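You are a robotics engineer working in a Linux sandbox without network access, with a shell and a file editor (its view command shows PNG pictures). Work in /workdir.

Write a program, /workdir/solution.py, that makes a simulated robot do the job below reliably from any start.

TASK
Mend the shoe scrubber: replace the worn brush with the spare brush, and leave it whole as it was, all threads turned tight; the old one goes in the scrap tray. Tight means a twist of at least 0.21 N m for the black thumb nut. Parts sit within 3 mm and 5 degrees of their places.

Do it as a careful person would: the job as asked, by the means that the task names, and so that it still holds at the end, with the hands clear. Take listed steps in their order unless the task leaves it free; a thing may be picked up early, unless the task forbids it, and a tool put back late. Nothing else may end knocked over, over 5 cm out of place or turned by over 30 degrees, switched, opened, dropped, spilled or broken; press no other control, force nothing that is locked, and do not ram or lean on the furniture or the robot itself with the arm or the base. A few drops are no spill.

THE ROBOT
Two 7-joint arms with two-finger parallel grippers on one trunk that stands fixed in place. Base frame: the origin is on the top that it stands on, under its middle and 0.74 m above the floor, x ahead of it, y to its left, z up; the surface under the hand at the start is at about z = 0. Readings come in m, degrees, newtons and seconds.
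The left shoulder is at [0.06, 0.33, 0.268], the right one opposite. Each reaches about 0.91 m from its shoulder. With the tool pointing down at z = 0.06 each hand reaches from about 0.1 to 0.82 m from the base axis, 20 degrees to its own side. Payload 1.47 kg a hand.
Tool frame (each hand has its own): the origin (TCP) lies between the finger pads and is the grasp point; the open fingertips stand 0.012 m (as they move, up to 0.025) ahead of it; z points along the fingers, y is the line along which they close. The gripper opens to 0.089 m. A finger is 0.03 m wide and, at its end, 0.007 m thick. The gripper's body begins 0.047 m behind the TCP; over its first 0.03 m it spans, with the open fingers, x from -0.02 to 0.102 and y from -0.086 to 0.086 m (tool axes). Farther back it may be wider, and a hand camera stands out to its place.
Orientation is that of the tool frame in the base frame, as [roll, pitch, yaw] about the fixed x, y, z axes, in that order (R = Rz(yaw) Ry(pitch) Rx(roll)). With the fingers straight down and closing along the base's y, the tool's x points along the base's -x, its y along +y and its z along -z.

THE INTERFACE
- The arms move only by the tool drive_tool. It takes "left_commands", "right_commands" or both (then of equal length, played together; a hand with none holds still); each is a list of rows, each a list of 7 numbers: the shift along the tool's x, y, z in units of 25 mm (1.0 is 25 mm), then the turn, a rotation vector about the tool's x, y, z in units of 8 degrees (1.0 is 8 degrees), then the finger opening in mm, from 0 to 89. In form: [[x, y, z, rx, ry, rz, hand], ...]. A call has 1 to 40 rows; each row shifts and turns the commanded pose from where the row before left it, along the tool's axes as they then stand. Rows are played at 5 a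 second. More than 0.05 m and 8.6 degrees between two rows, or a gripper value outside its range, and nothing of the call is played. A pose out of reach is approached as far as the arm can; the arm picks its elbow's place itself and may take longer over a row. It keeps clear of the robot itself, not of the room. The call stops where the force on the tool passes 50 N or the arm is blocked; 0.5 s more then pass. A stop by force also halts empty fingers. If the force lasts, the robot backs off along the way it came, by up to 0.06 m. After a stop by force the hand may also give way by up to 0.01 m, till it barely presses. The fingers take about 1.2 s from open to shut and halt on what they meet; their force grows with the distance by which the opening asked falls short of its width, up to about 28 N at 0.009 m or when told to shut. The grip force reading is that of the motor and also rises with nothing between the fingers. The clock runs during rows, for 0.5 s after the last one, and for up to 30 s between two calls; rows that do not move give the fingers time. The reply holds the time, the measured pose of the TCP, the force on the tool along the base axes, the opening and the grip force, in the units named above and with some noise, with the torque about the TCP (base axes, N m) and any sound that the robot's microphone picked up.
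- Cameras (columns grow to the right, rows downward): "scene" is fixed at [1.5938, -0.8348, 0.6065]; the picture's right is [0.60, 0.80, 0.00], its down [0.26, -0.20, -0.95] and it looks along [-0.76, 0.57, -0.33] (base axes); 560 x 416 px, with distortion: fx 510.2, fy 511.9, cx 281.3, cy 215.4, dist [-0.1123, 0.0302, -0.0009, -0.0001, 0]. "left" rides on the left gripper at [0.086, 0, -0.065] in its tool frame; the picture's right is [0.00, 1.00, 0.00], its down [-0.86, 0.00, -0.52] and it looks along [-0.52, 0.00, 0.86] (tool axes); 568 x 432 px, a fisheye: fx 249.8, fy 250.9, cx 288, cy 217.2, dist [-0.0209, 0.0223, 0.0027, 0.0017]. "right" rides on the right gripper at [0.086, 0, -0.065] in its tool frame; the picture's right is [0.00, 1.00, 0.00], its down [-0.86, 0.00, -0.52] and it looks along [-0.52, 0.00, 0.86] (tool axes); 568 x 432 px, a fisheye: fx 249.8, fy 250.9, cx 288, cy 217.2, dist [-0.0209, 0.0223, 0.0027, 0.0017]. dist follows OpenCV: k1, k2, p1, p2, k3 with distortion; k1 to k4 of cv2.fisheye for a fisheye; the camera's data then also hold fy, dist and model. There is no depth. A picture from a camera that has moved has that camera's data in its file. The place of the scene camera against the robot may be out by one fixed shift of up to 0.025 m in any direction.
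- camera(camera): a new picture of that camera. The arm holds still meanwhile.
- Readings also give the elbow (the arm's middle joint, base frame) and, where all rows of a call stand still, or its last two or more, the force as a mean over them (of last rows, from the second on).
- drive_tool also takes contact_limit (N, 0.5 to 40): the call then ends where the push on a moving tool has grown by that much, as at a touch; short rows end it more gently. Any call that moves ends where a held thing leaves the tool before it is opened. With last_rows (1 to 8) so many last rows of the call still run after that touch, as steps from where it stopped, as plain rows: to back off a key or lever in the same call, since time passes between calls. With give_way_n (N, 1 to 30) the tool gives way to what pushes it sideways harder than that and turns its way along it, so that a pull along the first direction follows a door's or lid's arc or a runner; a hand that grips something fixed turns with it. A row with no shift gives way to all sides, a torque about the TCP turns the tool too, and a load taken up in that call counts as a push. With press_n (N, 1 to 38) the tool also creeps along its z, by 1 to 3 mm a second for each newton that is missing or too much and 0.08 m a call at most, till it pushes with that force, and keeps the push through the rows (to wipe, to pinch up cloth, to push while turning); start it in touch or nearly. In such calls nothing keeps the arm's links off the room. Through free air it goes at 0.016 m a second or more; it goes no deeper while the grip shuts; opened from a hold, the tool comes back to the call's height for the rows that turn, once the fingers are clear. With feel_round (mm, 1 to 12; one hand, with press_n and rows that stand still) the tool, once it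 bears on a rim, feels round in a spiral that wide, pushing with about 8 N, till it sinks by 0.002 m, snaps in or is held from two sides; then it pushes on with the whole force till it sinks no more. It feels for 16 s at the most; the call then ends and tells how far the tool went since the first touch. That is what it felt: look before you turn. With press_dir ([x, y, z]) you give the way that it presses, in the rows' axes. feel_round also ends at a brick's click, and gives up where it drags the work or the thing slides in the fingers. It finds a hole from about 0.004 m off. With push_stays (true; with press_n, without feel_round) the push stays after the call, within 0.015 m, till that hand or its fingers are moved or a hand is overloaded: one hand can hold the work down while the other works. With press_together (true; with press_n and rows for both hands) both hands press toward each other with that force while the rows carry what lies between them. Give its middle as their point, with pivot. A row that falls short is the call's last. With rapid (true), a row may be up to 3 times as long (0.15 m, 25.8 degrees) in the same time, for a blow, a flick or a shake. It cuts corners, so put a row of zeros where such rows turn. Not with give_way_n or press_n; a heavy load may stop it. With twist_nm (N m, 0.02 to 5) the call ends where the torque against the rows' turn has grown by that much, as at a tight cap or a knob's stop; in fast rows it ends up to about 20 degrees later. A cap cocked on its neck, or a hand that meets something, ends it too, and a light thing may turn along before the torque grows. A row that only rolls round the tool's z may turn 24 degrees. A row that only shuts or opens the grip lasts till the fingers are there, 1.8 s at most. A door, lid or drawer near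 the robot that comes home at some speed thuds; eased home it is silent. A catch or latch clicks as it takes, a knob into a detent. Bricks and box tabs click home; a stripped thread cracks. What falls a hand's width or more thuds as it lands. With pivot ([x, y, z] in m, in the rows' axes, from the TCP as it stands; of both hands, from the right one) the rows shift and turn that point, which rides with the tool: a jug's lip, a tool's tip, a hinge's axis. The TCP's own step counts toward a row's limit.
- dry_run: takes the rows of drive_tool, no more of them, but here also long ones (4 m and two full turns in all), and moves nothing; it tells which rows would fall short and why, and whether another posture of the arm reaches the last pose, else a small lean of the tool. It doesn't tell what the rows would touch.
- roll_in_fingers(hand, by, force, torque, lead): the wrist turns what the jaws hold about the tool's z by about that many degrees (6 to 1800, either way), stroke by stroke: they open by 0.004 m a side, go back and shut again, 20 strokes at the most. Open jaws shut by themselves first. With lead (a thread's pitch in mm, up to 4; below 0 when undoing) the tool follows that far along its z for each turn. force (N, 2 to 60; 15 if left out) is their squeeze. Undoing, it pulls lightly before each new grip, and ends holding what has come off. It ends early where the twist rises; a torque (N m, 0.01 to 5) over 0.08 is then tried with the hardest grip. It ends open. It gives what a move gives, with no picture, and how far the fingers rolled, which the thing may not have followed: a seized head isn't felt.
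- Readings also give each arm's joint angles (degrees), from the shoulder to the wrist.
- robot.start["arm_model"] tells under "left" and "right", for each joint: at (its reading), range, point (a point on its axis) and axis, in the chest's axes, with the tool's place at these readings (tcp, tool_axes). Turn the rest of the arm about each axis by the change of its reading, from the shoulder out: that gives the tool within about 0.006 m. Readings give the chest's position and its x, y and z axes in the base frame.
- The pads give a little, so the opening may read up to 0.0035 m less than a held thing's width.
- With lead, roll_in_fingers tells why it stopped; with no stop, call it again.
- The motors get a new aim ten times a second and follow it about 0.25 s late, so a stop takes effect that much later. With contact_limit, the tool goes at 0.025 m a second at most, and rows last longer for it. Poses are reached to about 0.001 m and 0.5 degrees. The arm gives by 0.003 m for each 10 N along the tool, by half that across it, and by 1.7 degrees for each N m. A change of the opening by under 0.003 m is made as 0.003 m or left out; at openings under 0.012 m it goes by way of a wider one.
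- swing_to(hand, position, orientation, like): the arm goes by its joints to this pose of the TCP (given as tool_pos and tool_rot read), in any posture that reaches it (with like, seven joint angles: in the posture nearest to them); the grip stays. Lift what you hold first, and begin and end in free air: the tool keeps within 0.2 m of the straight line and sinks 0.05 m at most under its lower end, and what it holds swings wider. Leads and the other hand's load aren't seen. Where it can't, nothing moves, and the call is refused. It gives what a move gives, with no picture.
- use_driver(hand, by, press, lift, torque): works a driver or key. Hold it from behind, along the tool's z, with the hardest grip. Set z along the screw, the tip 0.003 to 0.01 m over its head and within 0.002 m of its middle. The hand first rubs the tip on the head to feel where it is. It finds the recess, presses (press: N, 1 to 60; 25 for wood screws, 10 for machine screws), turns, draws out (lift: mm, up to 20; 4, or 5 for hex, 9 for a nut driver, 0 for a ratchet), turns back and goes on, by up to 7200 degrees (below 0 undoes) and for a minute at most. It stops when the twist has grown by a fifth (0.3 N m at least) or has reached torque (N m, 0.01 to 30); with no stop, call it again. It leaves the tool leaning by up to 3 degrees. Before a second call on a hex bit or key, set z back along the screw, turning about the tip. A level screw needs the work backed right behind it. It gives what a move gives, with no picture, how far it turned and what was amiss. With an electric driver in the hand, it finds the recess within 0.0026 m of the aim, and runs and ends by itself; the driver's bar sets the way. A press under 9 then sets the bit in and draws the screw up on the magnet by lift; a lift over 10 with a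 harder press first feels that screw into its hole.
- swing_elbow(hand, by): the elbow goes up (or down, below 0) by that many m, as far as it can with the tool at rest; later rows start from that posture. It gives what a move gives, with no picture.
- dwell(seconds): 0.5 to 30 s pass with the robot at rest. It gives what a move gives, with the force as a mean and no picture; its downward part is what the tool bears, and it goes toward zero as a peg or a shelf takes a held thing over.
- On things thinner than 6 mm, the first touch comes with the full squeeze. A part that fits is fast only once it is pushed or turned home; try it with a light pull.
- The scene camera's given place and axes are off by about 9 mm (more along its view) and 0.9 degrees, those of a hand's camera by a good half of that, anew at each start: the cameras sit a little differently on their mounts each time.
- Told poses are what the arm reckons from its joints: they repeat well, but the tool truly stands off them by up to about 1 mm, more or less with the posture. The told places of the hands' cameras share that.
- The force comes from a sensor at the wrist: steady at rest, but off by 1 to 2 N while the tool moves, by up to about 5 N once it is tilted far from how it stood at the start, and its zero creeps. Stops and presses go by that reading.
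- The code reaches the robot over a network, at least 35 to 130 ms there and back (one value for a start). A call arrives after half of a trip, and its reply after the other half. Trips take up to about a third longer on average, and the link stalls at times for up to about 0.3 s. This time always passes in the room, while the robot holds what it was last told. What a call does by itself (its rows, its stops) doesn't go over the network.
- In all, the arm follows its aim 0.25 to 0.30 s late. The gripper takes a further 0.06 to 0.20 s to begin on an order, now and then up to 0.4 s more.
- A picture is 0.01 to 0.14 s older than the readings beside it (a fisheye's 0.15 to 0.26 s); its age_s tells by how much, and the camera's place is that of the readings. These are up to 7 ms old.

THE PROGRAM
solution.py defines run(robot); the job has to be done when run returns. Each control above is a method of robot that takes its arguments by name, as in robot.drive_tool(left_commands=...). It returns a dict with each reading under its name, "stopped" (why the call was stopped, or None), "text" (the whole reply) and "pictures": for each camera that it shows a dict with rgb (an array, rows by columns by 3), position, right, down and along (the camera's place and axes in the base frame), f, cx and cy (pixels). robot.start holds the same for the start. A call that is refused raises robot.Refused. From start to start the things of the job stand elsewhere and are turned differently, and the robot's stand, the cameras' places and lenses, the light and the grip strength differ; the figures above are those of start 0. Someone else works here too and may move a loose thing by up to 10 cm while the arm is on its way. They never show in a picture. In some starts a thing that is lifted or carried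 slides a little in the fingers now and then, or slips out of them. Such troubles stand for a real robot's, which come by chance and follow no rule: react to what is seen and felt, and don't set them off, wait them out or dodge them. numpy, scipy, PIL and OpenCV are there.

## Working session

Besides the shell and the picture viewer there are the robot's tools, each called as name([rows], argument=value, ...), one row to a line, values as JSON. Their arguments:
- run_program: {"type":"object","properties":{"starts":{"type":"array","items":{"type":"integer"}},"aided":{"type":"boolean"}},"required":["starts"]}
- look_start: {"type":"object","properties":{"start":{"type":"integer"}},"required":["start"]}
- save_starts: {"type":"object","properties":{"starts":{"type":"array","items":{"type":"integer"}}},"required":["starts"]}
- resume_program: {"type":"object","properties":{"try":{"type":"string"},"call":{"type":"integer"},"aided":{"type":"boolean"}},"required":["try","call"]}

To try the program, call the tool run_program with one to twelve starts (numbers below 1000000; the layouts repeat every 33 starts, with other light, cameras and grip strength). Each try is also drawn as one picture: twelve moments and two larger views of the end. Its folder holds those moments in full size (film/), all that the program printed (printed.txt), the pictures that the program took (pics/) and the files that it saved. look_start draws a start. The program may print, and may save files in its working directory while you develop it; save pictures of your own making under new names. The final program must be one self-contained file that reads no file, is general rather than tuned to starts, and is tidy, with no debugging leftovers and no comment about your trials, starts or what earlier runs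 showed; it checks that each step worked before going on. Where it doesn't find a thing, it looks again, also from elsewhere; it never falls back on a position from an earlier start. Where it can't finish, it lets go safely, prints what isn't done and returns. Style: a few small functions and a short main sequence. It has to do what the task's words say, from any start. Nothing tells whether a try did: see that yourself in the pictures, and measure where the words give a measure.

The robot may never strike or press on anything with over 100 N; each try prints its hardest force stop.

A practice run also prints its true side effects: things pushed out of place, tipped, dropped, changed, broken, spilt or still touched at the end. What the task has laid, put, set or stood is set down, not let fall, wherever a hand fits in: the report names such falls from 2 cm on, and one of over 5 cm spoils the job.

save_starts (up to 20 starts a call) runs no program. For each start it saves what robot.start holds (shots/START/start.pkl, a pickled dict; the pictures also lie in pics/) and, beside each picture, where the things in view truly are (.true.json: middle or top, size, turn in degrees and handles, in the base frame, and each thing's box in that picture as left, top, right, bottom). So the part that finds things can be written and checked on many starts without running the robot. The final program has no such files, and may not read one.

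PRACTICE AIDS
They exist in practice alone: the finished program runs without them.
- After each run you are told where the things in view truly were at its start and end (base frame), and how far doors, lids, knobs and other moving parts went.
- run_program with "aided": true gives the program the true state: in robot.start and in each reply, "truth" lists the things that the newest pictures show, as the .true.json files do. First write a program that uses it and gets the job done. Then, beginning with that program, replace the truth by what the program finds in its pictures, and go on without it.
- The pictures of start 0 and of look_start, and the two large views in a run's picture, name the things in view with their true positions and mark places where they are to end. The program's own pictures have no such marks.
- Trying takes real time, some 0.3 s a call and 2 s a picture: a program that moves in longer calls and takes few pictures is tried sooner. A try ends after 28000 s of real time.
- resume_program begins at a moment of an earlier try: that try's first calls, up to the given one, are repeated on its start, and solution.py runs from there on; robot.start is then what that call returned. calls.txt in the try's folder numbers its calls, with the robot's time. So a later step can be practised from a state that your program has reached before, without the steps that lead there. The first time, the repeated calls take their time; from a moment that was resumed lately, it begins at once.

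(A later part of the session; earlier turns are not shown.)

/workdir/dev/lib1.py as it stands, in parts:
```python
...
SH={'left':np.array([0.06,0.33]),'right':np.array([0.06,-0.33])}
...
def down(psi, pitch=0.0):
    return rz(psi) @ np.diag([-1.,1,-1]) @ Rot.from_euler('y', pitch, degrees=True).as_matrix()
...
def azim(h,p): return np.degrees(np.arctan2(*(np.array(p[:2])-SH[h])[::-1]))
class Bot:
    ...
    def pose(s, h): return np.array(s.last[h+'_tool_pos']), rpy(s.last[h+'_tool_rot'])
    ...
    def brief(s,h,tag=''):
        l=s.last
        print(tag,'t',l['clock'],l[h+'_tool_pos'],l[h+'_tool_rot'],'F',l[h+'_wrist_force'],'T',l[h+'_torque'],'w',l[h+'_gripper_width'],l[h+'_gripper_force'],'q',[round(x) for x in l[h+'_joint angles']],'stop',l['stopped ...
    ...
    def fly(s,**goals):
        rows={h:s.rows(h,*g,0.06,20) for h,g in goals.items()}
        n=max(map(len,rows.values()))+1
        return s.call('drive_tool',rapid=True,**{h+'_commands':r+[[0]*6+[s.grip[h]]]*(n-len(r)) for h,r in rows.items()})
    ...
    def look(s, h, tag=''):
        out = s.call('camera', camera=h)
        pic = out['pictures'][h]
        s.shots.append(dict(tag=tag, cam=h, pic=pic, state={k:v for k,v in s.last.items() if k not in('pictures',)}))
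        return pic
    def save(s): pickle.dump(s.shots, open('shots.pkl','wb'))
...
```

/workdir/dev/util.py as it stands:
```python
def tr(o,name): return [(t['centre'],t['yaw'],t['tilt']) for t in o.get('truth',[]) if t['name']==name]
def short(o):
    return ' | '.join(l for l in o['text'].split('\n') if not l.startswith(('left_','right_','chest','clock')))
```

View /workdir/v/a.png

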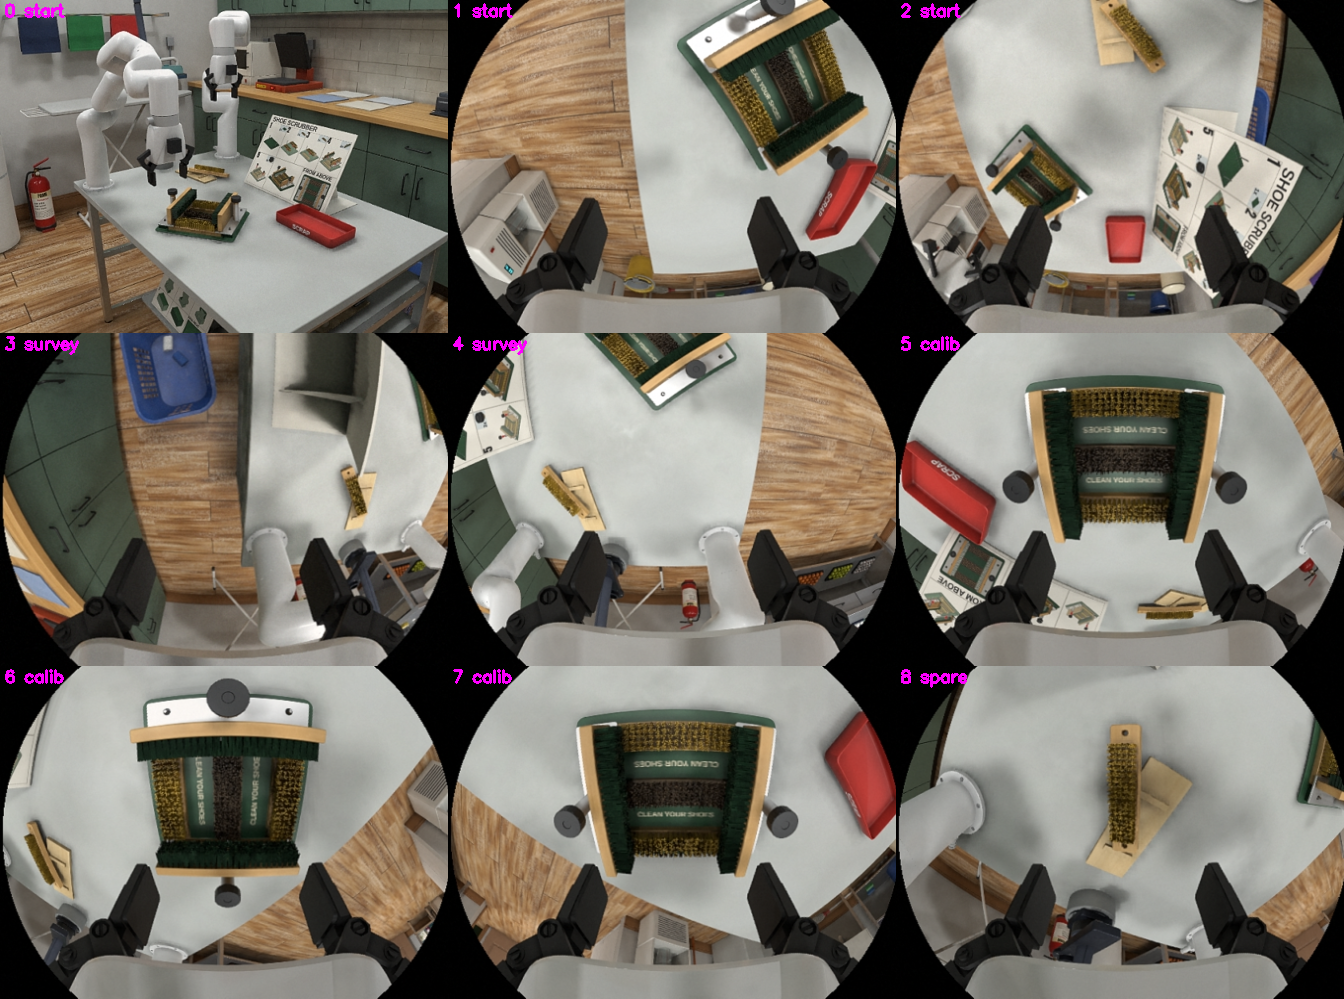

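View /workdir/v/b.png

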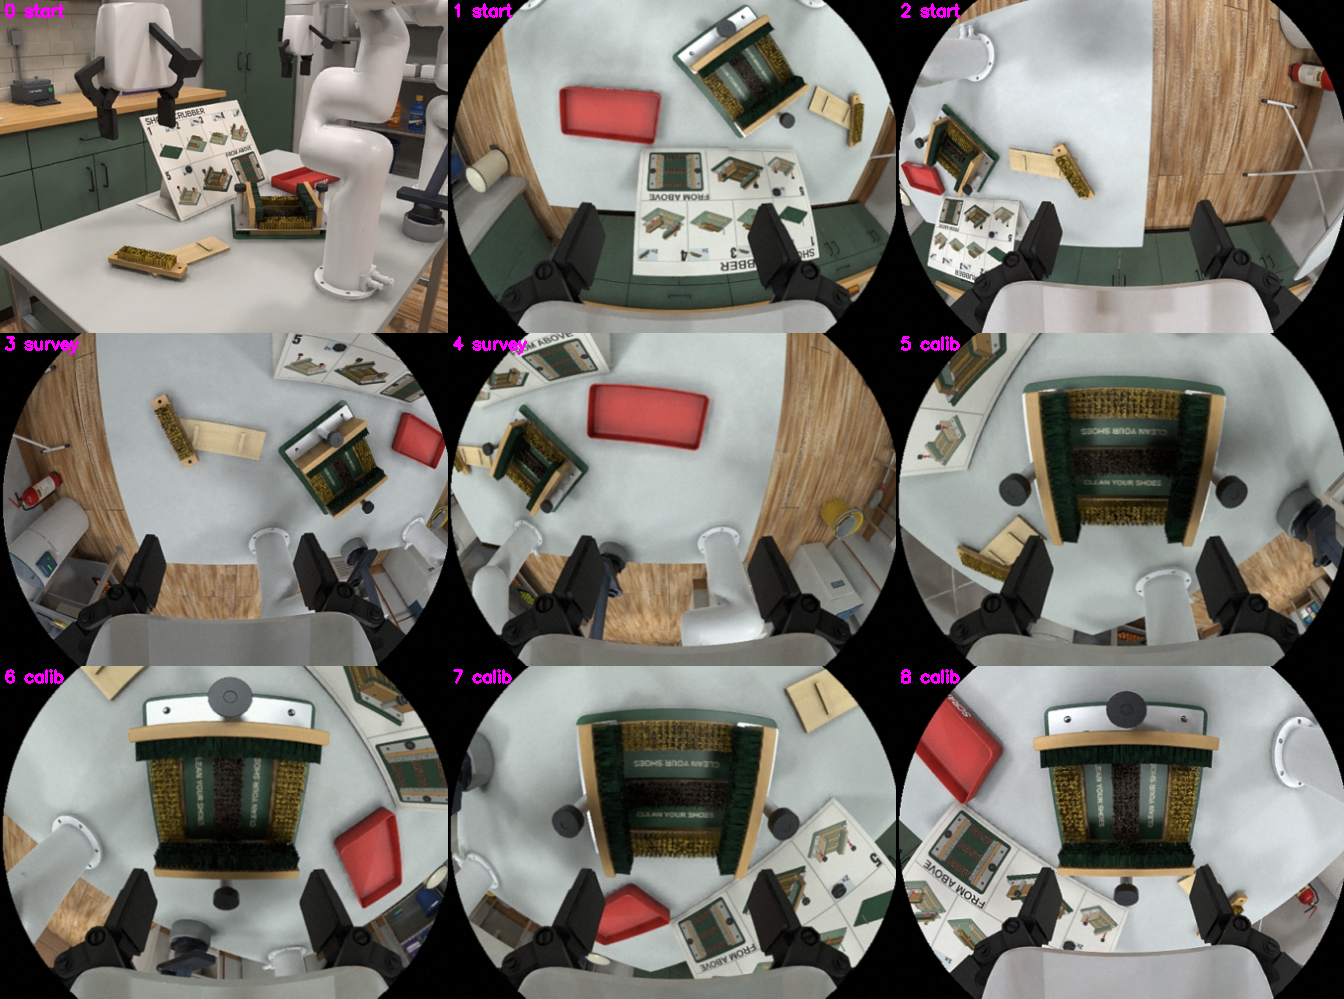

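```bash
cd /workdir; ls runs/009_start1; grep -v '^$' runs/009_start1/log.txt | cut -c1-220 | sed -n '1,9p;27,200p' | sed 's/\[180.0, /[/; s/\[-180.0, /[/' | awk '{print}' | grep -v "^drive\|^The\|^stopped" | cut -c1-200 | head -110
```

```text
calls.txt
film
film.png
log.txt
pics
printed.txt
shots.pkl
solution.py
 t 7.0 [0.3079, 0.0264, 0.1901] [179.9, -0.1, -84.8] F [-0.2, -0.1, 0.5] T [0.01, -0.03, 0.01] w 0.0887 0.1 q [36, -4, 19, 128, 2, 56, 139] stop None
elbow t 7.9 [0.3079, 0.0265, 0.1902] [179.9, -0.1, -84.7] F [-0.2, -0.1, 0.4] T [0.03, -0.03, 0.0] w 0.0887 0.0 q [36, -4, 19, 128, 2, 56, 138] stop None
right hand out of reach, approached as far as the arm can: row 1
 t 9.2 [0.3074, 0.0259, 0.1111] [179.8, -0.1, -84.7] F [0.1, 0.0, 0.4] T [-0.01, 0.02, 0.0] w 0.0439 0.0 q [36, 4, 19, 134, -2, 43, 141] stop None
loosen t 11.8 [0.3072, 0.0258, 0.1113] [-179.9, 0.0, -82.2] F [-0.4, 0.1, 0.2] T [-0.01, -0.01, -0.03] w 0.0316 28.3 q [36, 3, 19, 134, -2, 43, 139] stop None
loosen t 13.0 [0.3072, 0.0258, 0.1113] [0.0, -79.1] F [-0.3, -0.1, 0.3] T [0.04, -0.03, -0.04] w 0.0316 28.5 q [36, 3, 19, 134, -2, 43, 136] stop None
loosen t 14.2 [0.3072, 0.0258, 0.1113] [0.0, -75.9] F [0.0, -0.1, 0.4] T [0.02, -0.01, -0.02] w 0.0316 27.4 q [36, 3, 20, 134, -2, 43, 132] stop None
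loosen t 15.4 [0.3073, 0.0258, 0.1113] [0.0, -73.0] F [0.0, 0.4, 0.4] T [-0.03, -0.01, -0.03] w 0.0316 27.6 q [36, 3, 20, 134, -2, 43, 129] stop None
loosen t 16.6 [0.3073, 0.0259, 0.1113] [0.0, -70.1] F [0.1, 0.2, 0.2] T [-0.02, -0.01, -0.02] w 0.0316 28.1 q [36, 3, 20, 134, -2, 43, 126] stop None
turned t 84.2 [0.3066, 0.0258, 0.1215] [179.7, 0.0, -162.8] F [-3.1, 1.9, 0.2] T [0.04, 0.05, 0.0] w 0.032 28.0 q [24, 2, 31, 134, -1, 44, -141] stop None
up t 86.0 [0.3077, 0.0256, 0.1526] [179.7, 0.2, -163.2] F [0.0, 0.0, -0.3] T [-0.01, 0.0, 0.0] w 0.032 27.7 q [24, -2, 31, 132, 1, 49, -143] stop None
[([0.319, 0.242, 0.093], -93.0, 0), ([0.309, 0.026, 0.133], -74.0, 1)]
over [0, 0] t 87.6 [0.308, 0.0255, 0.1276] [179.7, 0.2, -163.2] F [-0.1, 0.1, -0.2] T [-0.02, -0.02, 0.0] w 0.032 27.6 q [24, 1, 31, 134, -1, 45, -141] stop None
  down t 90.2 [0.3081, 0.0256, 0.1265] [179.8, 0.2, -163.2] F [-0.2, -0.1, 0.3] T [0.0, -0.04, 0.0] w 0.032 28.2 q [24, 2, 31, 134, -1, 45, -141] stop None
over [0.001, 0] t 91.9 [0.309, 0.0259, 0.1283] [179.7, 0.2, -163.2] F [0.0, -0.1, 0.0] T [0.0, -0.01, 0.0] w 0.032 27.4 q [24, 1, 31, 133, -1, 45, -141] stop None
  down t 94.4 [0.3085, 0.0262, 0.1265] [179.8, 0.2, -163.2] F [-0.2, -0.1, 0.5] T [-0.01, 0.01, 0.0] w 0.032 27.3 q [24, 2, 31, 134, -1, 45, -141] stop None
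over [0.002, 0] t 96.0 [0.3093, 0.0265, 0.1282] [179.8, 0.2, -163.2] F [0.3, -0.1, -0.1] T [0.01, 0.04, 0.01] w 0.032 27.8 q [24, 2, 31, 133, -1, 45, -141] stop None
  down t 98.8 [0.3097, 0.0267, 0.1266] [179.8, 0.2, -163.2] F [0.1, -0.2, 0.4] T [0.0, 0.02, 0.0] w 0.032 28.1 q [24, 2, 31, 133, -1, 45, -141] stop None
over [0.003, 0] t 100.3 [0.3101, 0.0259, 0.1285] [179.7, 0.2, -163.2] F [0.0, 0.1, 0.1] T [-0.02, 0.0, 0.0] w 0.032 28.3 q [24, 2, 31, 133, -1, 45, -141] stop None
  down t 103.0 [0.3107, 0.0262, 0.1267] [179.8, 0.2, -163.2] F [-0.1, -0.1, 0.5] T [-0.01, -0.01, 0.01] w 0.032 27.9 q [24, 2, 31, 133, -1, 45, -141] stop None
over [0, 0.0015] t 104.6 [0.3076, 0.0271, 0.1286] [179.7, 0.2, -163.2] F [-0.1, -0.1, -0.1] T [0.0, -0.02, 0.0] w 0.032 27.8 q [24, 1, 31, 133, -1, 45, -141] stop None
  down t 107.0 [0.3077, 0.0274, 0.1266] [179.7, 0.2, -163.2] F [-0.1, 0.0, 0.3] T [0.01, 0.0, 0.0] w 0.032 28.3 q [24, 2, 31, 133, -1, 45, -141] stop None
over [0, 0.0025] t 108.6 [0.3081, 0.0283, 0.1284] [179.8, 0.2, -163.2] F [-0.2, 0.2, 0.1] T [-0.04, -0.03, 0.0] w 0.032 28.2 q [24, 2, 31, 133, -1, 45, -141] stop None
  down t 111.2 [0.3081, 0.0288, 0.1267] [179.8, 0.2, -163.2] F [-0.5, -0.1, 0.4] T [-0.01, -0.03, 0.0] w 0.032 27.3 q [24, 2, 31, 133, -1, 45, -140] stop None
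over [0, 0] t 112.8 [0.3079, 0.0264, 0.1277] [179.7, 0.2, -163.2] F [0.0, -0.2, -0.2] T [0.02, 0.0, 0.0] w 0.032 28.1 q [24, 2, 31, 133, -1, 45, -141] stop None
  down t 115.4 [0.3081, 0.0268, 0.1266] [179.8, 0.2, -163.2] F [-0.3, 0.1, 0.1] T [-0.03, -0.03, 0.0] w 0.032 27.9 q [24, 2, 31, 133, -1, 45, -141] stop None
turned t 119.0 [0.3073, 0.026, 0.1256] [-179.9, -0.1, -84.7] F [-0.1, 0.0, -0.1] T [0.0, -0.02, -0.01] w 0.032 28.3 q [29, 2, 26, 133, -1, 45, 141] stop None
[([0.319, 0.242, 0.093], -93.0, 0), ([0.307, 0.027, 0.106], 5.0, 0)]
back t 122.7 [0.3075, 0.0263, 0.1253] [-0.1, -163.0] F [-0.2, -0.1, 0.2] T [0.01, -0.03, 0.0] w 0.0422 0.1 q [24, 2, 31, 133, -1, 45, -141] stop None
turned t 127.7 [0.3074, 0.0268, 0.1244] [179.9, 0.3, -85.2] F [-1.6, 2.1, 0.0] T [-0.01, -0.03, -0.01] w 0.0313 27.3 q [30, 2, 25, 134, -1, 45, 141] stop None
[([0.319, 0.242, 0.093], -93.0, 0), ([0.307, 0.026, 0.1], 82.0, 0)]
back t 131.5 [0.308, 0.0264, 0.1241] [179.9, 0.0, -162.9] F [-0.2, 0.0, -0.1] T [-0.01, -0.03, 0.0] w 0.0422 0.0 q [24, 2, 31, 133, -2, 45, -141] stop None
turned t 136.5 [0.3071, 0.0269, 0.1232] [179.8, 0.1, -85.2] F [-0.8, 2.9, 0.1] T [-0.06, 0.08, -0.02] w 0.0296 24.6 q [30, 2, 25, 133, -1, 45, 141] stop None
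[([0.319, 0.242, 0.093], -93.0, 0), ([0.307, 0.026, 0.099], 161.0, 0)]
back t 140.4 [0.3081, 0.0263, 0.1229] [179.8, -0.1, -162.9] F [0.1, -0.1, 0.1] T [0.01, 0.0, 0.0] w 0.0422 0.1 q [24, 2, 31, 133, -1, 45, -141] stop None
turned t 145.8 [0.3071, 0.0271, 0.122] [179.9, 0.1, -85.0] F [-0.8, 2.4, 0.1] T [-0.01, 0.1, 0.02] w 0.0316 27.9 q [31, 2, 25, 133, -1, 44, 141] stop None
[([0.319, 0.242, 0.093], -93.0, 0), ([0.307, 0.026, 0.098], -121.0, 0)]
back t 149.6 [0.3079, 0.026, 0.1221] [179.9, 0.2, -162.8] F [-0.1, 0.1, -0.1] T [-0.03, -0.02, -0.01] w 0.0415 0.2 q [24, 2, 31, 134, -2, 44, -141] stop None
turned t 154.8 [0.3074, 0.0269, 0.1213] [179.9, 0.1, -84.9] F [-1.4, 2.0, 2.1] T [-0.01, 0.04, 0.01] w 0.032 27.9 q [31, 2, 24, 134, -1, 44, 141] stop None
[([0.319, 0.242, 0.093], -93.0, 0), ([0.307, 0.026, 0.097], -43.0, 0)]
back t 158.7 [0.3074, 0.0262, 0.1201] [179.8, 0.0, -162.7] F [0.0, 0.0, 0.0] T [-0.01, 0.01, -0.01] w 0.0422 0.1 q [24, 2, 31, 134, -2, 44, -141] stop None
turned t 164.1 [0.3072, 0.0268, 0.1193] [179.9, 0.2, -85.2] F [-1.7, 2.0, 0.0] T [0.0, -0.02, 0.01] w 0.0309 27.9 q [31, 2, 24, 134, -1, 44, 141] stop None
[([0.319, 0.242, 0.093], -93.0, 0), ([0.307, 0.026, 0.096], 34.0, 0)]
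back t 167.7 [0.3073, 0.0263, 0.1194] [0.0, -162.9] F [0.1, 0.2, 0.2] T [-0.03, 0.01, 0.0] w 0.0415 0.1 q [24, 3, 32, 134, -2, 44, -140] stop None
turned t 172.5 [0.3072, 0.0256, 0.1186] [-179.9, 0.2, -85.1] F [-3.5, -2.2, 1.2] T [0.06, -0.1, 0.02] w 0.0296 25.7 q [31, 2, 24, 134, -1, 44, 141] stop None
[([0.319, 0.242, 0.093], -93.0, 0), ([0.307, 0.026, 0.095], 116.0, 0)]
back t 176.4 [0.308, 0.0262, 0.1182] [-0.1, -163.1] F [0.2, 0.2, 0.0] T [-0.04, 0.02, 0.0] w 0.0422 0.1 q [23, 3, 32, 134, -2, 44, -140] stop None
turned t 186.2 [0.3073, 0.0267, 0.1174] [0.2, -83.9] F [-1.9, 2.2, 0.2] T [0.01, -0.06, 0.03] w 0.0316 27.8 q [31, 3, 24, 134, -1, 44, 140] stop None
[([0.319, 0.242, 0.093], -93.0, 0), ([0.307, 0.026, 0.094], -165.0, 0)]
back t 190.0 [0.3078, 0.0266, 0.1187] [179.8, -0.2, -161.8] F [0.1, -0.2, 0.1] T [0.01, 0.02, 0.0] w 0.0415 0.1 q [23, 3, 32, 134, -2, 44, -142] stop None
turned t 198.2 [0.3067, 0.0264, 0.1179] [179.9, 0.2, 3.2] F [-0.6, -0.5, -0.1] T [0.02, 0.13, -0.09] w 0.032 27.6 q [29, 3, 26, 134, -2, 44, 53] stop stopped in row 28 (right hand): the torque grew by
[([0.319, 0.242, 0.093], -93.0, 0), ([0.307, 0.026, 0.094], 0.0, 0)]
tight t 199.5 [0.3067, 0.0265, 0.1179] [179.9, 0.2, 0.8] F [-0.1, -0.2, -0.1] T [0.03, 0.04, 0.06] w 0.032 28.3 q [29, 3, 26, 134, -2, 44, 56] stop None
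right joints allow a turn about the tool's z of: [120.0, -230.0]
tight t 200.6 [0.3067, 0.0265, 0.1179] [179.9, 0.2, -2.4] F [0.0, -0.1, 0.0] T [-0.02, -0.02, 0.12] w 0.032 28.3 q [29, 3, 26, 134, -2, 44, 59] stop None
right joints allow a turn about the tool's z of: [110.0, -230.0]
tight t 201.8 [0.3067, 0.0265, 0.1179] [179.9, 0.2, -5.4] F [0.4, 0.3, 0.3] T [-0.05, -0.01, 0.18] w 0.032 28.3 q [29, 3, 26, 134, -2, 44, 62] stop None
right joints allow a turn about the tool's z of: [110.0, -240.0]
tight t 203.0 [0.3067, 0.0265, 0.1179] [179.9, 0.2, -8.1] F [0.4, 0.0, 0.0] T [0.13, 0.01, 0.14] w 0.032 28.1 q [30, 3, 26, 134, -2, 44, 64] stop None
right joints allow a turn about the tool's z of: [110.0, -240.0]
tight t 204.2 [0.3067, 0.0266, 0.1179] [179.9, 0.2, -11.2] F [-0.7, -1.5, 1.0] T [0.27, -0.08, 0.11] w 0.032 27.7 q [30, 3, 26, 134, -2, 44, 68] stop None
right joints allow a turn about the tool's z of: [100.0, -240.0]
tight t 205.4 [0.3066, 0.0266, 0.1178] [0.2, -13.9] F [0.5, 0.3, -0.1] T [0.29, -0.04, 0.19] w 0.032 27.8 q [30, 3, 26, 134, -2, 44, 70] stop None
right joints allow a turn about the tool's z of: [100.0, -240.0]
tight t 206.6 [0.3066, 0.0267, 0.1178] [179.8, -0.1, -16.9] F [-0.4, -1.5, 0.9] T [0.04, -0.04, 0.26] w 0.032 27.8 q [30, 3, 26, 134, -2, 44, 74] stop None
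right joints allow a turn about the tool's z of: [100.0, -250.0]
tight t 207.8 [0.3065, 0.0267, 0.1178] [179.9, -0.1, -20.1] F [-0.4, -0.7, 0.0] T [0.23, -0.05, 0.14] w 0.032 27.9 q [30, 3, 26, 134, -2, 44, 77] stop None
right joints allow a turn about the tool's z of: [90.0, -250.0]
tight t 208.9 [0.3065, 0.0268, 0.1178] [179.9, 0.0, -23.1] F [0.0, -0.3, 0.7] T [-0.04, 0.04, 0.24] w 0.0316 27.0 q [30, 3, 26, 134, -2, 44, 80] stop None
right joints allow a turn about the tool's z of: [90.0, -250.0]
tight t 210.1 [0.3064, 0.0268, 0.1178] [179.9, 0.0, -26.1] F [0.7, 1.0, 0.1] T [0.07, 0.04, 0.14] w 0.0316 28.0 q [30, 3, 25, 134, -2, 44, 83] stop None
right joints allow a turn about the tool's z of: [90.0, -260.0]
tight t 211.3 [0.3064, 0.0269, 0.1178] [179.9, 0.0, -29.3] F [0.3, 0.2, -0.2] T [0.11, 0.05, 0.08] w 0.0313 28.1 q [30, 3, 25, 134, -2, 44, 86] stop None
right joints allow a turn about the tool's z of: [90.0, -260.0]
tight t 212.5 [0.3068, 0.0266, 0.1178] [-179.9, 0.1, -32.3] F [0.3, 2.9, 0.1] T [-0.02, 0.03, 0.13] w 0.0309 27.7 q [30, 3, 25, 134, -2, 44, 89] stop None
right joints allow a turn about the tool's z of: [80.0, -260.0]
tight t 213.7 [0.3069, 0.0267, 0.1178] [-0.1, -35.5] F [0.4, 2.3, 0.0] T [0.06, 0.04, -0.02] w 0.0303 28.0 q [30, 3, 25, 134, -2, 44, 92] stop None
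right joints allow a turn about the tool's z of: [80.0, -270.0]
tight t 214.9 [0.307, 0.0266, 0.1178] [-0.1, -38.5] F [1.8, 2.0, -0.1] T [0.23, 0.04, 0.12] w 0.0296 26.9 q [30, 3, 25, 134, -2, 44, 95] stop None
right joints allow a turn about the tool's z of: [80.0, -270.0]
tight t 216.1 [0.3069, 0.0267, 0.1178] [-0.1, -40.9] F [1.2, 0.9, 0.1] T [0.26, -0.04, 0.28] w 0.0296 26.1 q [30, 3, 25, 134, -2, 44, 98] stop None
right joints allow a turn about the tool's z of: [70.0, -270.0]
tight t 217.3 [0.3069, 0.0267, 0.1178] [-179.9, -0.1, -44.0] F [1.0, 0.3, 0.1] T [-0.24, 0.27, 0.33] w 0.0296 26.3 q [30, 3, 25, 134, -2, 44, 101] stop None
right joints allow a turn about the tool's z of: [70.0, -270.0]
tight t 218.5 [0.3069, 0.0268, 0.1177] [-0.1, -46.7] F [1.3, 1.1, -0.1] T [0.06, -0.17, 0.43] w 0.0296 25.6 q [31, 3, 25, 134, -2, 44, 103] stop None
right joints allow a turn about the tool's z of: [70.0, -280.0]
tight t 219.7 [0.3069, 0.0268, 0.1177] [-0.1, -49.8] F [1.0, 0.0, -0.1] T [-0.05, -0.03, 0.31] w 0.0296 26.1 q [31, 3, 25, 134, -2, 44, 106] stop None
right joints allow a turn about the tool's z of: [60.0, -280.0]
tight t 220.8 [0.3069, 0.0269, 0.1177] [-0.1, -52.6] F [1.3, 0.2, 0.2] T [-0.04, -0.07, 0.42] w 0.0296 25.8 q [31, 3, 25, 134, -2, 44, 109] stop None
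right joints allow a turn about the tool's z of: [60.0, -280.0]
tight t 222.0 [0.3069, 0.0269, 0.1177] [-0.1, -55.4] F [-0.8, -1.1, 1.3] T [0.04, -0.07, 0.65] w 0.0299 25.7 q [31, 3, 25, 134, -2, 44, 112] stop None
right joints allow a turn about the tool's z of: [60.0, -290.0]
tight t 223.2 [0.3067, 0.0271, 0.1178] [179.9, -0.2, -58.3] F [0.5, 0.0, 0.2] T [-0.03, -0.14, 0.75] w 0.0299 27.0 q [31, 3, 24, 134, -2, 44, 115] stop None
right joints allow a turn about the tool's z of: [60.0, -290.0]
tight t 224.4 [0.3065, 0.0274, 0.1178] [179.9, -0.2, -61.6] F [0.4, 0.4, 0.2] T [0.03, 0.14, 0.45] w 0.0303 27.7 q [31, 3, 24, 134, -2, 44, 118] stop None
right joints allow a turn about the tool's z of: [50.0, -290.0]
tight t 225.6 [0.3068, 0.0268, 0.1177] [-0.1, -64.7] F [2.4, 1.1, -0.1] T [0.06, 0.09, 0.46] w 0.0309 27.8 q [31, 3, 24, 134, -2, 44, 121] stop None
right joints allow a turn about the tool's z of: [50.0, -300.0]
tight t 226.8 [0.3066, 0.0272, 0.1177] [-179.9, 0.0, -67.5] F [2.2, 2.3, 0.3] T [0.04, -0.09, 0.48] w 0.0313 27.6 q [31, 3, 24, 134, -2, 44, 124] stop None
right joints allow a turn about the tool's z of: [50.0, -300.0]
tight t 228.0 [0.3069, 0.0268, 0.1177] [-0.2, -70.8] F [2.6, 2.1, -0.2] T [-0.04, 0.01, 0.34] w 0.0316 28.1 q [31, 3, 24, 134, -2, 44, 128] stop None
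right joints allow a turn about the tool's z of: [40.0, -300.0]
[([0.319, 0.242, 0.093], -93.0, 0), ([0.307, 0.026, 0.093], -35.0, 0)] [([0.313, 0.134, 0.048], -93.0, 0)]
```

```bash
cd /workdir; cat > dev/p8.py <<'EOF'
import sys
def run(robot):
    sys.stdout=open('log.txt','w')
    b=Bot(robot)
    b.fly(**{h:([*b.pose(h)[0][:2],max(0.36,b.pose(h)[0][2])],None) for h in SH})
    spots={'left':np.array([0.36,0.36,0.36]),'right':np.array([0.36,-0.22,0.36])}
    for rel in (120,0,-120):
        b.fly(**{h:(p,down(azim(h,p)+180+rel)) for h,p in spots.items()})
        for h in SH: b.brief(h); b.look(h,'survey')
    b.save(); sys.stdout.flush()
EOF
cat dev/lib1.py dev/util.py dev/p8.py > solution.py; grep -E '^[0-9]+ L' all_true.txt | cut -c1-110
```

```text
0 L [0.3845, 0.0729, 0.363] [180.0, 0.0, 180.0] R [0.6653, -0.3298, 0.2162] [180.0, 0.0, -180.0] [-0.0001, -0.
1 L [0.3317, 0.3226, 0.359] [-180.0, 0.1, -179.9] R [0.4627, 0.0024, 0.2927] [180.0, 0.0, -180.0] [-0.0001, -0
2 L [0.222, 0.6963, 0.361] [-180.0, 0.0, -180.0] R [0.391, 0.0194, 0.3802] [-180.0, 0.0, -179.9] [0.0, -0.0001
3 L [0.2446, 0.6856, 0.3568] [180.0, -0.1, 179.9] R [0.3868, -0.0595, 0.3088] [-180.0, 0.0, 180.0] [-0.0, -0.0
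4 L [0.3424, 0.1894, 0.375] [180.0, 0.1, 179.9] R [0.3788, -0.0984, 0.2886] [-180.0, 0.0, -179.9] [0.0, -0.0, 
5 L [0.3816, 0.0887, 0.3162] [-180.0, 0.0, -179.9] R [0.4096, -0.2152, 0.3251] [-180.0, 0.0, -180.0] [0.0, 0.0
6 L [0.3541, 0.5341, 0.3439] [-180.0, 0.0, 180.0] R [0.3871, 0.0579, 0.2958] [-180.0, 0.0, -180.0] [0.0001, 0.
7 L [0.4041, 0.4975, 0.3421] [179.9, 0.1, -179.9] R [0.3899, 0.0383, 0.3481] [180.0, 0.0, 179.9] [-0.0001, -0.
8 L [0.3859, 0.0669, 0.2982] [-180.0, 0.0, 180.0] R [0.4338, -0.33, 0.2981] [180.0, 0.0, -179.9] [-0.0, 0.0, 0
9 L [0.4389, 0.1464, 0.2799] [180.0, 0.0, 180.0] R [0.3701, -0.1283, 0.382] [179.9, 0.1, 179.8] [-0.0002, 0.0,
10 L [0.3874, 0.335, 0.3775] [-179.9, 0.0, 179.9] R [0.316, -0.0531, 0.3684] [180.0, 0.0, -180.0] [-0.0001, -0
11 L [0.4116, 0.2754, 0.3036] [179.9, 0.0, 179.7] R [0.4947, -0.0757, 0.2783] [-180.0, 0.0, -180.0] [0.0001, -
12 L [0.4134, 0.3653, 0.3028] [179.9, 0.0, 179.8] R [0.4622, -0.0199, 0.3438] [-180.0, 0.1, -180.0] [0.0001, -
13 L [0.3516, 0.1722, 0.3508] [-180.0, 0.0, 180.0] R [0.3698, -0.1291, 0.302] [180.0, 0.0, 180.0] [-0.0001, -0
14 L [0.4212, 0.1913, 0.2974] [-180.0, 0.0, -180.0] R [0.3436, -0.1879, 0.3368] [180.0, 0.0, 180.0] [-0.0, 0.0
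15 L [0.3115, 0.237, 0.378] [-180.0, 0.0, -180.0] R [0.4623, -0.0158, 0.2999] [-180.0, 0.0, 180.0] [0.0001, 0.
16 L [0.4702, 0.4393, 0.3073] [-180.0, 0.0, 180.0] R [0.4622, -0.0256, 0.3778] [-180.0, 0.0, -179.9] [-0.0001,
17 L [0.425, 0.1827, 0.3107] [-180.0, 0.0, -180.0] R [0.3342, -0.2039, 0.365] [-180.0, 0.0, -179.9] [0.0001, -
18 L [0.414, 0.3163, 0.305] [180.0, 0.0, 180.0] R [0.3874, -0.0577, 0.2834] [-180.0, 0.0, 180.0] [0.0, -0.0002
19 L [0.3852, 0.2563, 0.2842] [180.0, 0.0, -180.0] R [0.3884, -0.0504, 0.3329] [-179.9, 0.0, -179.9] [0.0001, 
20 L [0.3425, 0.1903, 0.3375] [-179.9, 0.0, -180.0] R [0.3707, -0.1257, 0.3192] [-179.9, 0.0, 180.0] [0.0, -0.
21 L [0.3928, 0.2449, 0.2741] [179.9, 0.1, -179.9] R [0.3833, -0.0816, 0.2977] [-180.0, 0.0, 179.9] [-0.0001, 
22 L [0.4161, 0.2036, 0.2942] [-179.9, 0.0, -179.9] R [0.3607, -0.1522, 0.3562] [-180.0, 0.0, -179.9] [0.0001,
23 L [0.4284, 0.4773, 0.2757] [-179.9, 0.1, -179.8] R [0.39, -0.0352, 0.305] [180.0, 0.0, -180.0] [0.0001, 0.0
24 L [0.3723, 0.3953, 0.3576] [180.0, 0.0, -180.0] R [0.4614, 0.0327, 0.2903] [180.0, 0.0, -179.9] [0.0002, -0
25 L [0.4444, 0.1291, 0.2785] [180.0, 0.0, -179.9] R [0.4325, -0.1656, 0.2948] [180.0, 0.0, -180.0] [0.0, -0.0
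26 L [0.35, 0.1751, 0.3496] [179.8, 0.1, -180.0] R [0.3668, -0.1381, 0.3224] [180.0, 0.1, -180.0] [0.0002, 0.0
27 L [0.3804, 0.0926, 0.2993] [-180.0, 0.0, -179.9] R [0.4164, -0.2018, 0.3216] [180.0, 0.0, -180.0] [-0.0001,
28 L [0.4027, 0.408, 0.3268] [-180.0, 0.0, -180.0] R [0.4628, -0.0239, 0.3012] [180.0, 0.0, 179.9] [0.0001, 0.
29 L [0.3854, 0.3908, 0.3155] [180.0, 0.0, 180.0] R [0.4623, -0.0188, 0.3079] [180.0, 0.0, 180.0] [0.0002, 0.0
30 L [0.3927, 0.2463, 0.3118] [179.9, 0.1, -179.9] R [0.4614, -0.0294, 0.3475] [180.0, -0.1, 180.0] [-0.0001, 
31 L [0.4111, 0.3023, 0.2797] [180.0, 0.1, -179.9] R [0.3836, -0.0776, 0.3235] [-180.0, -0.1, -180.0] [0.0, 0.
32 L [0.3405, 0.3141, 0.3478] [-180.0, 0.1, -180.0] R [0.3833, -0.0808, 0.3615] [180.0, -0.1, 179.9] [-0.0, -0
```

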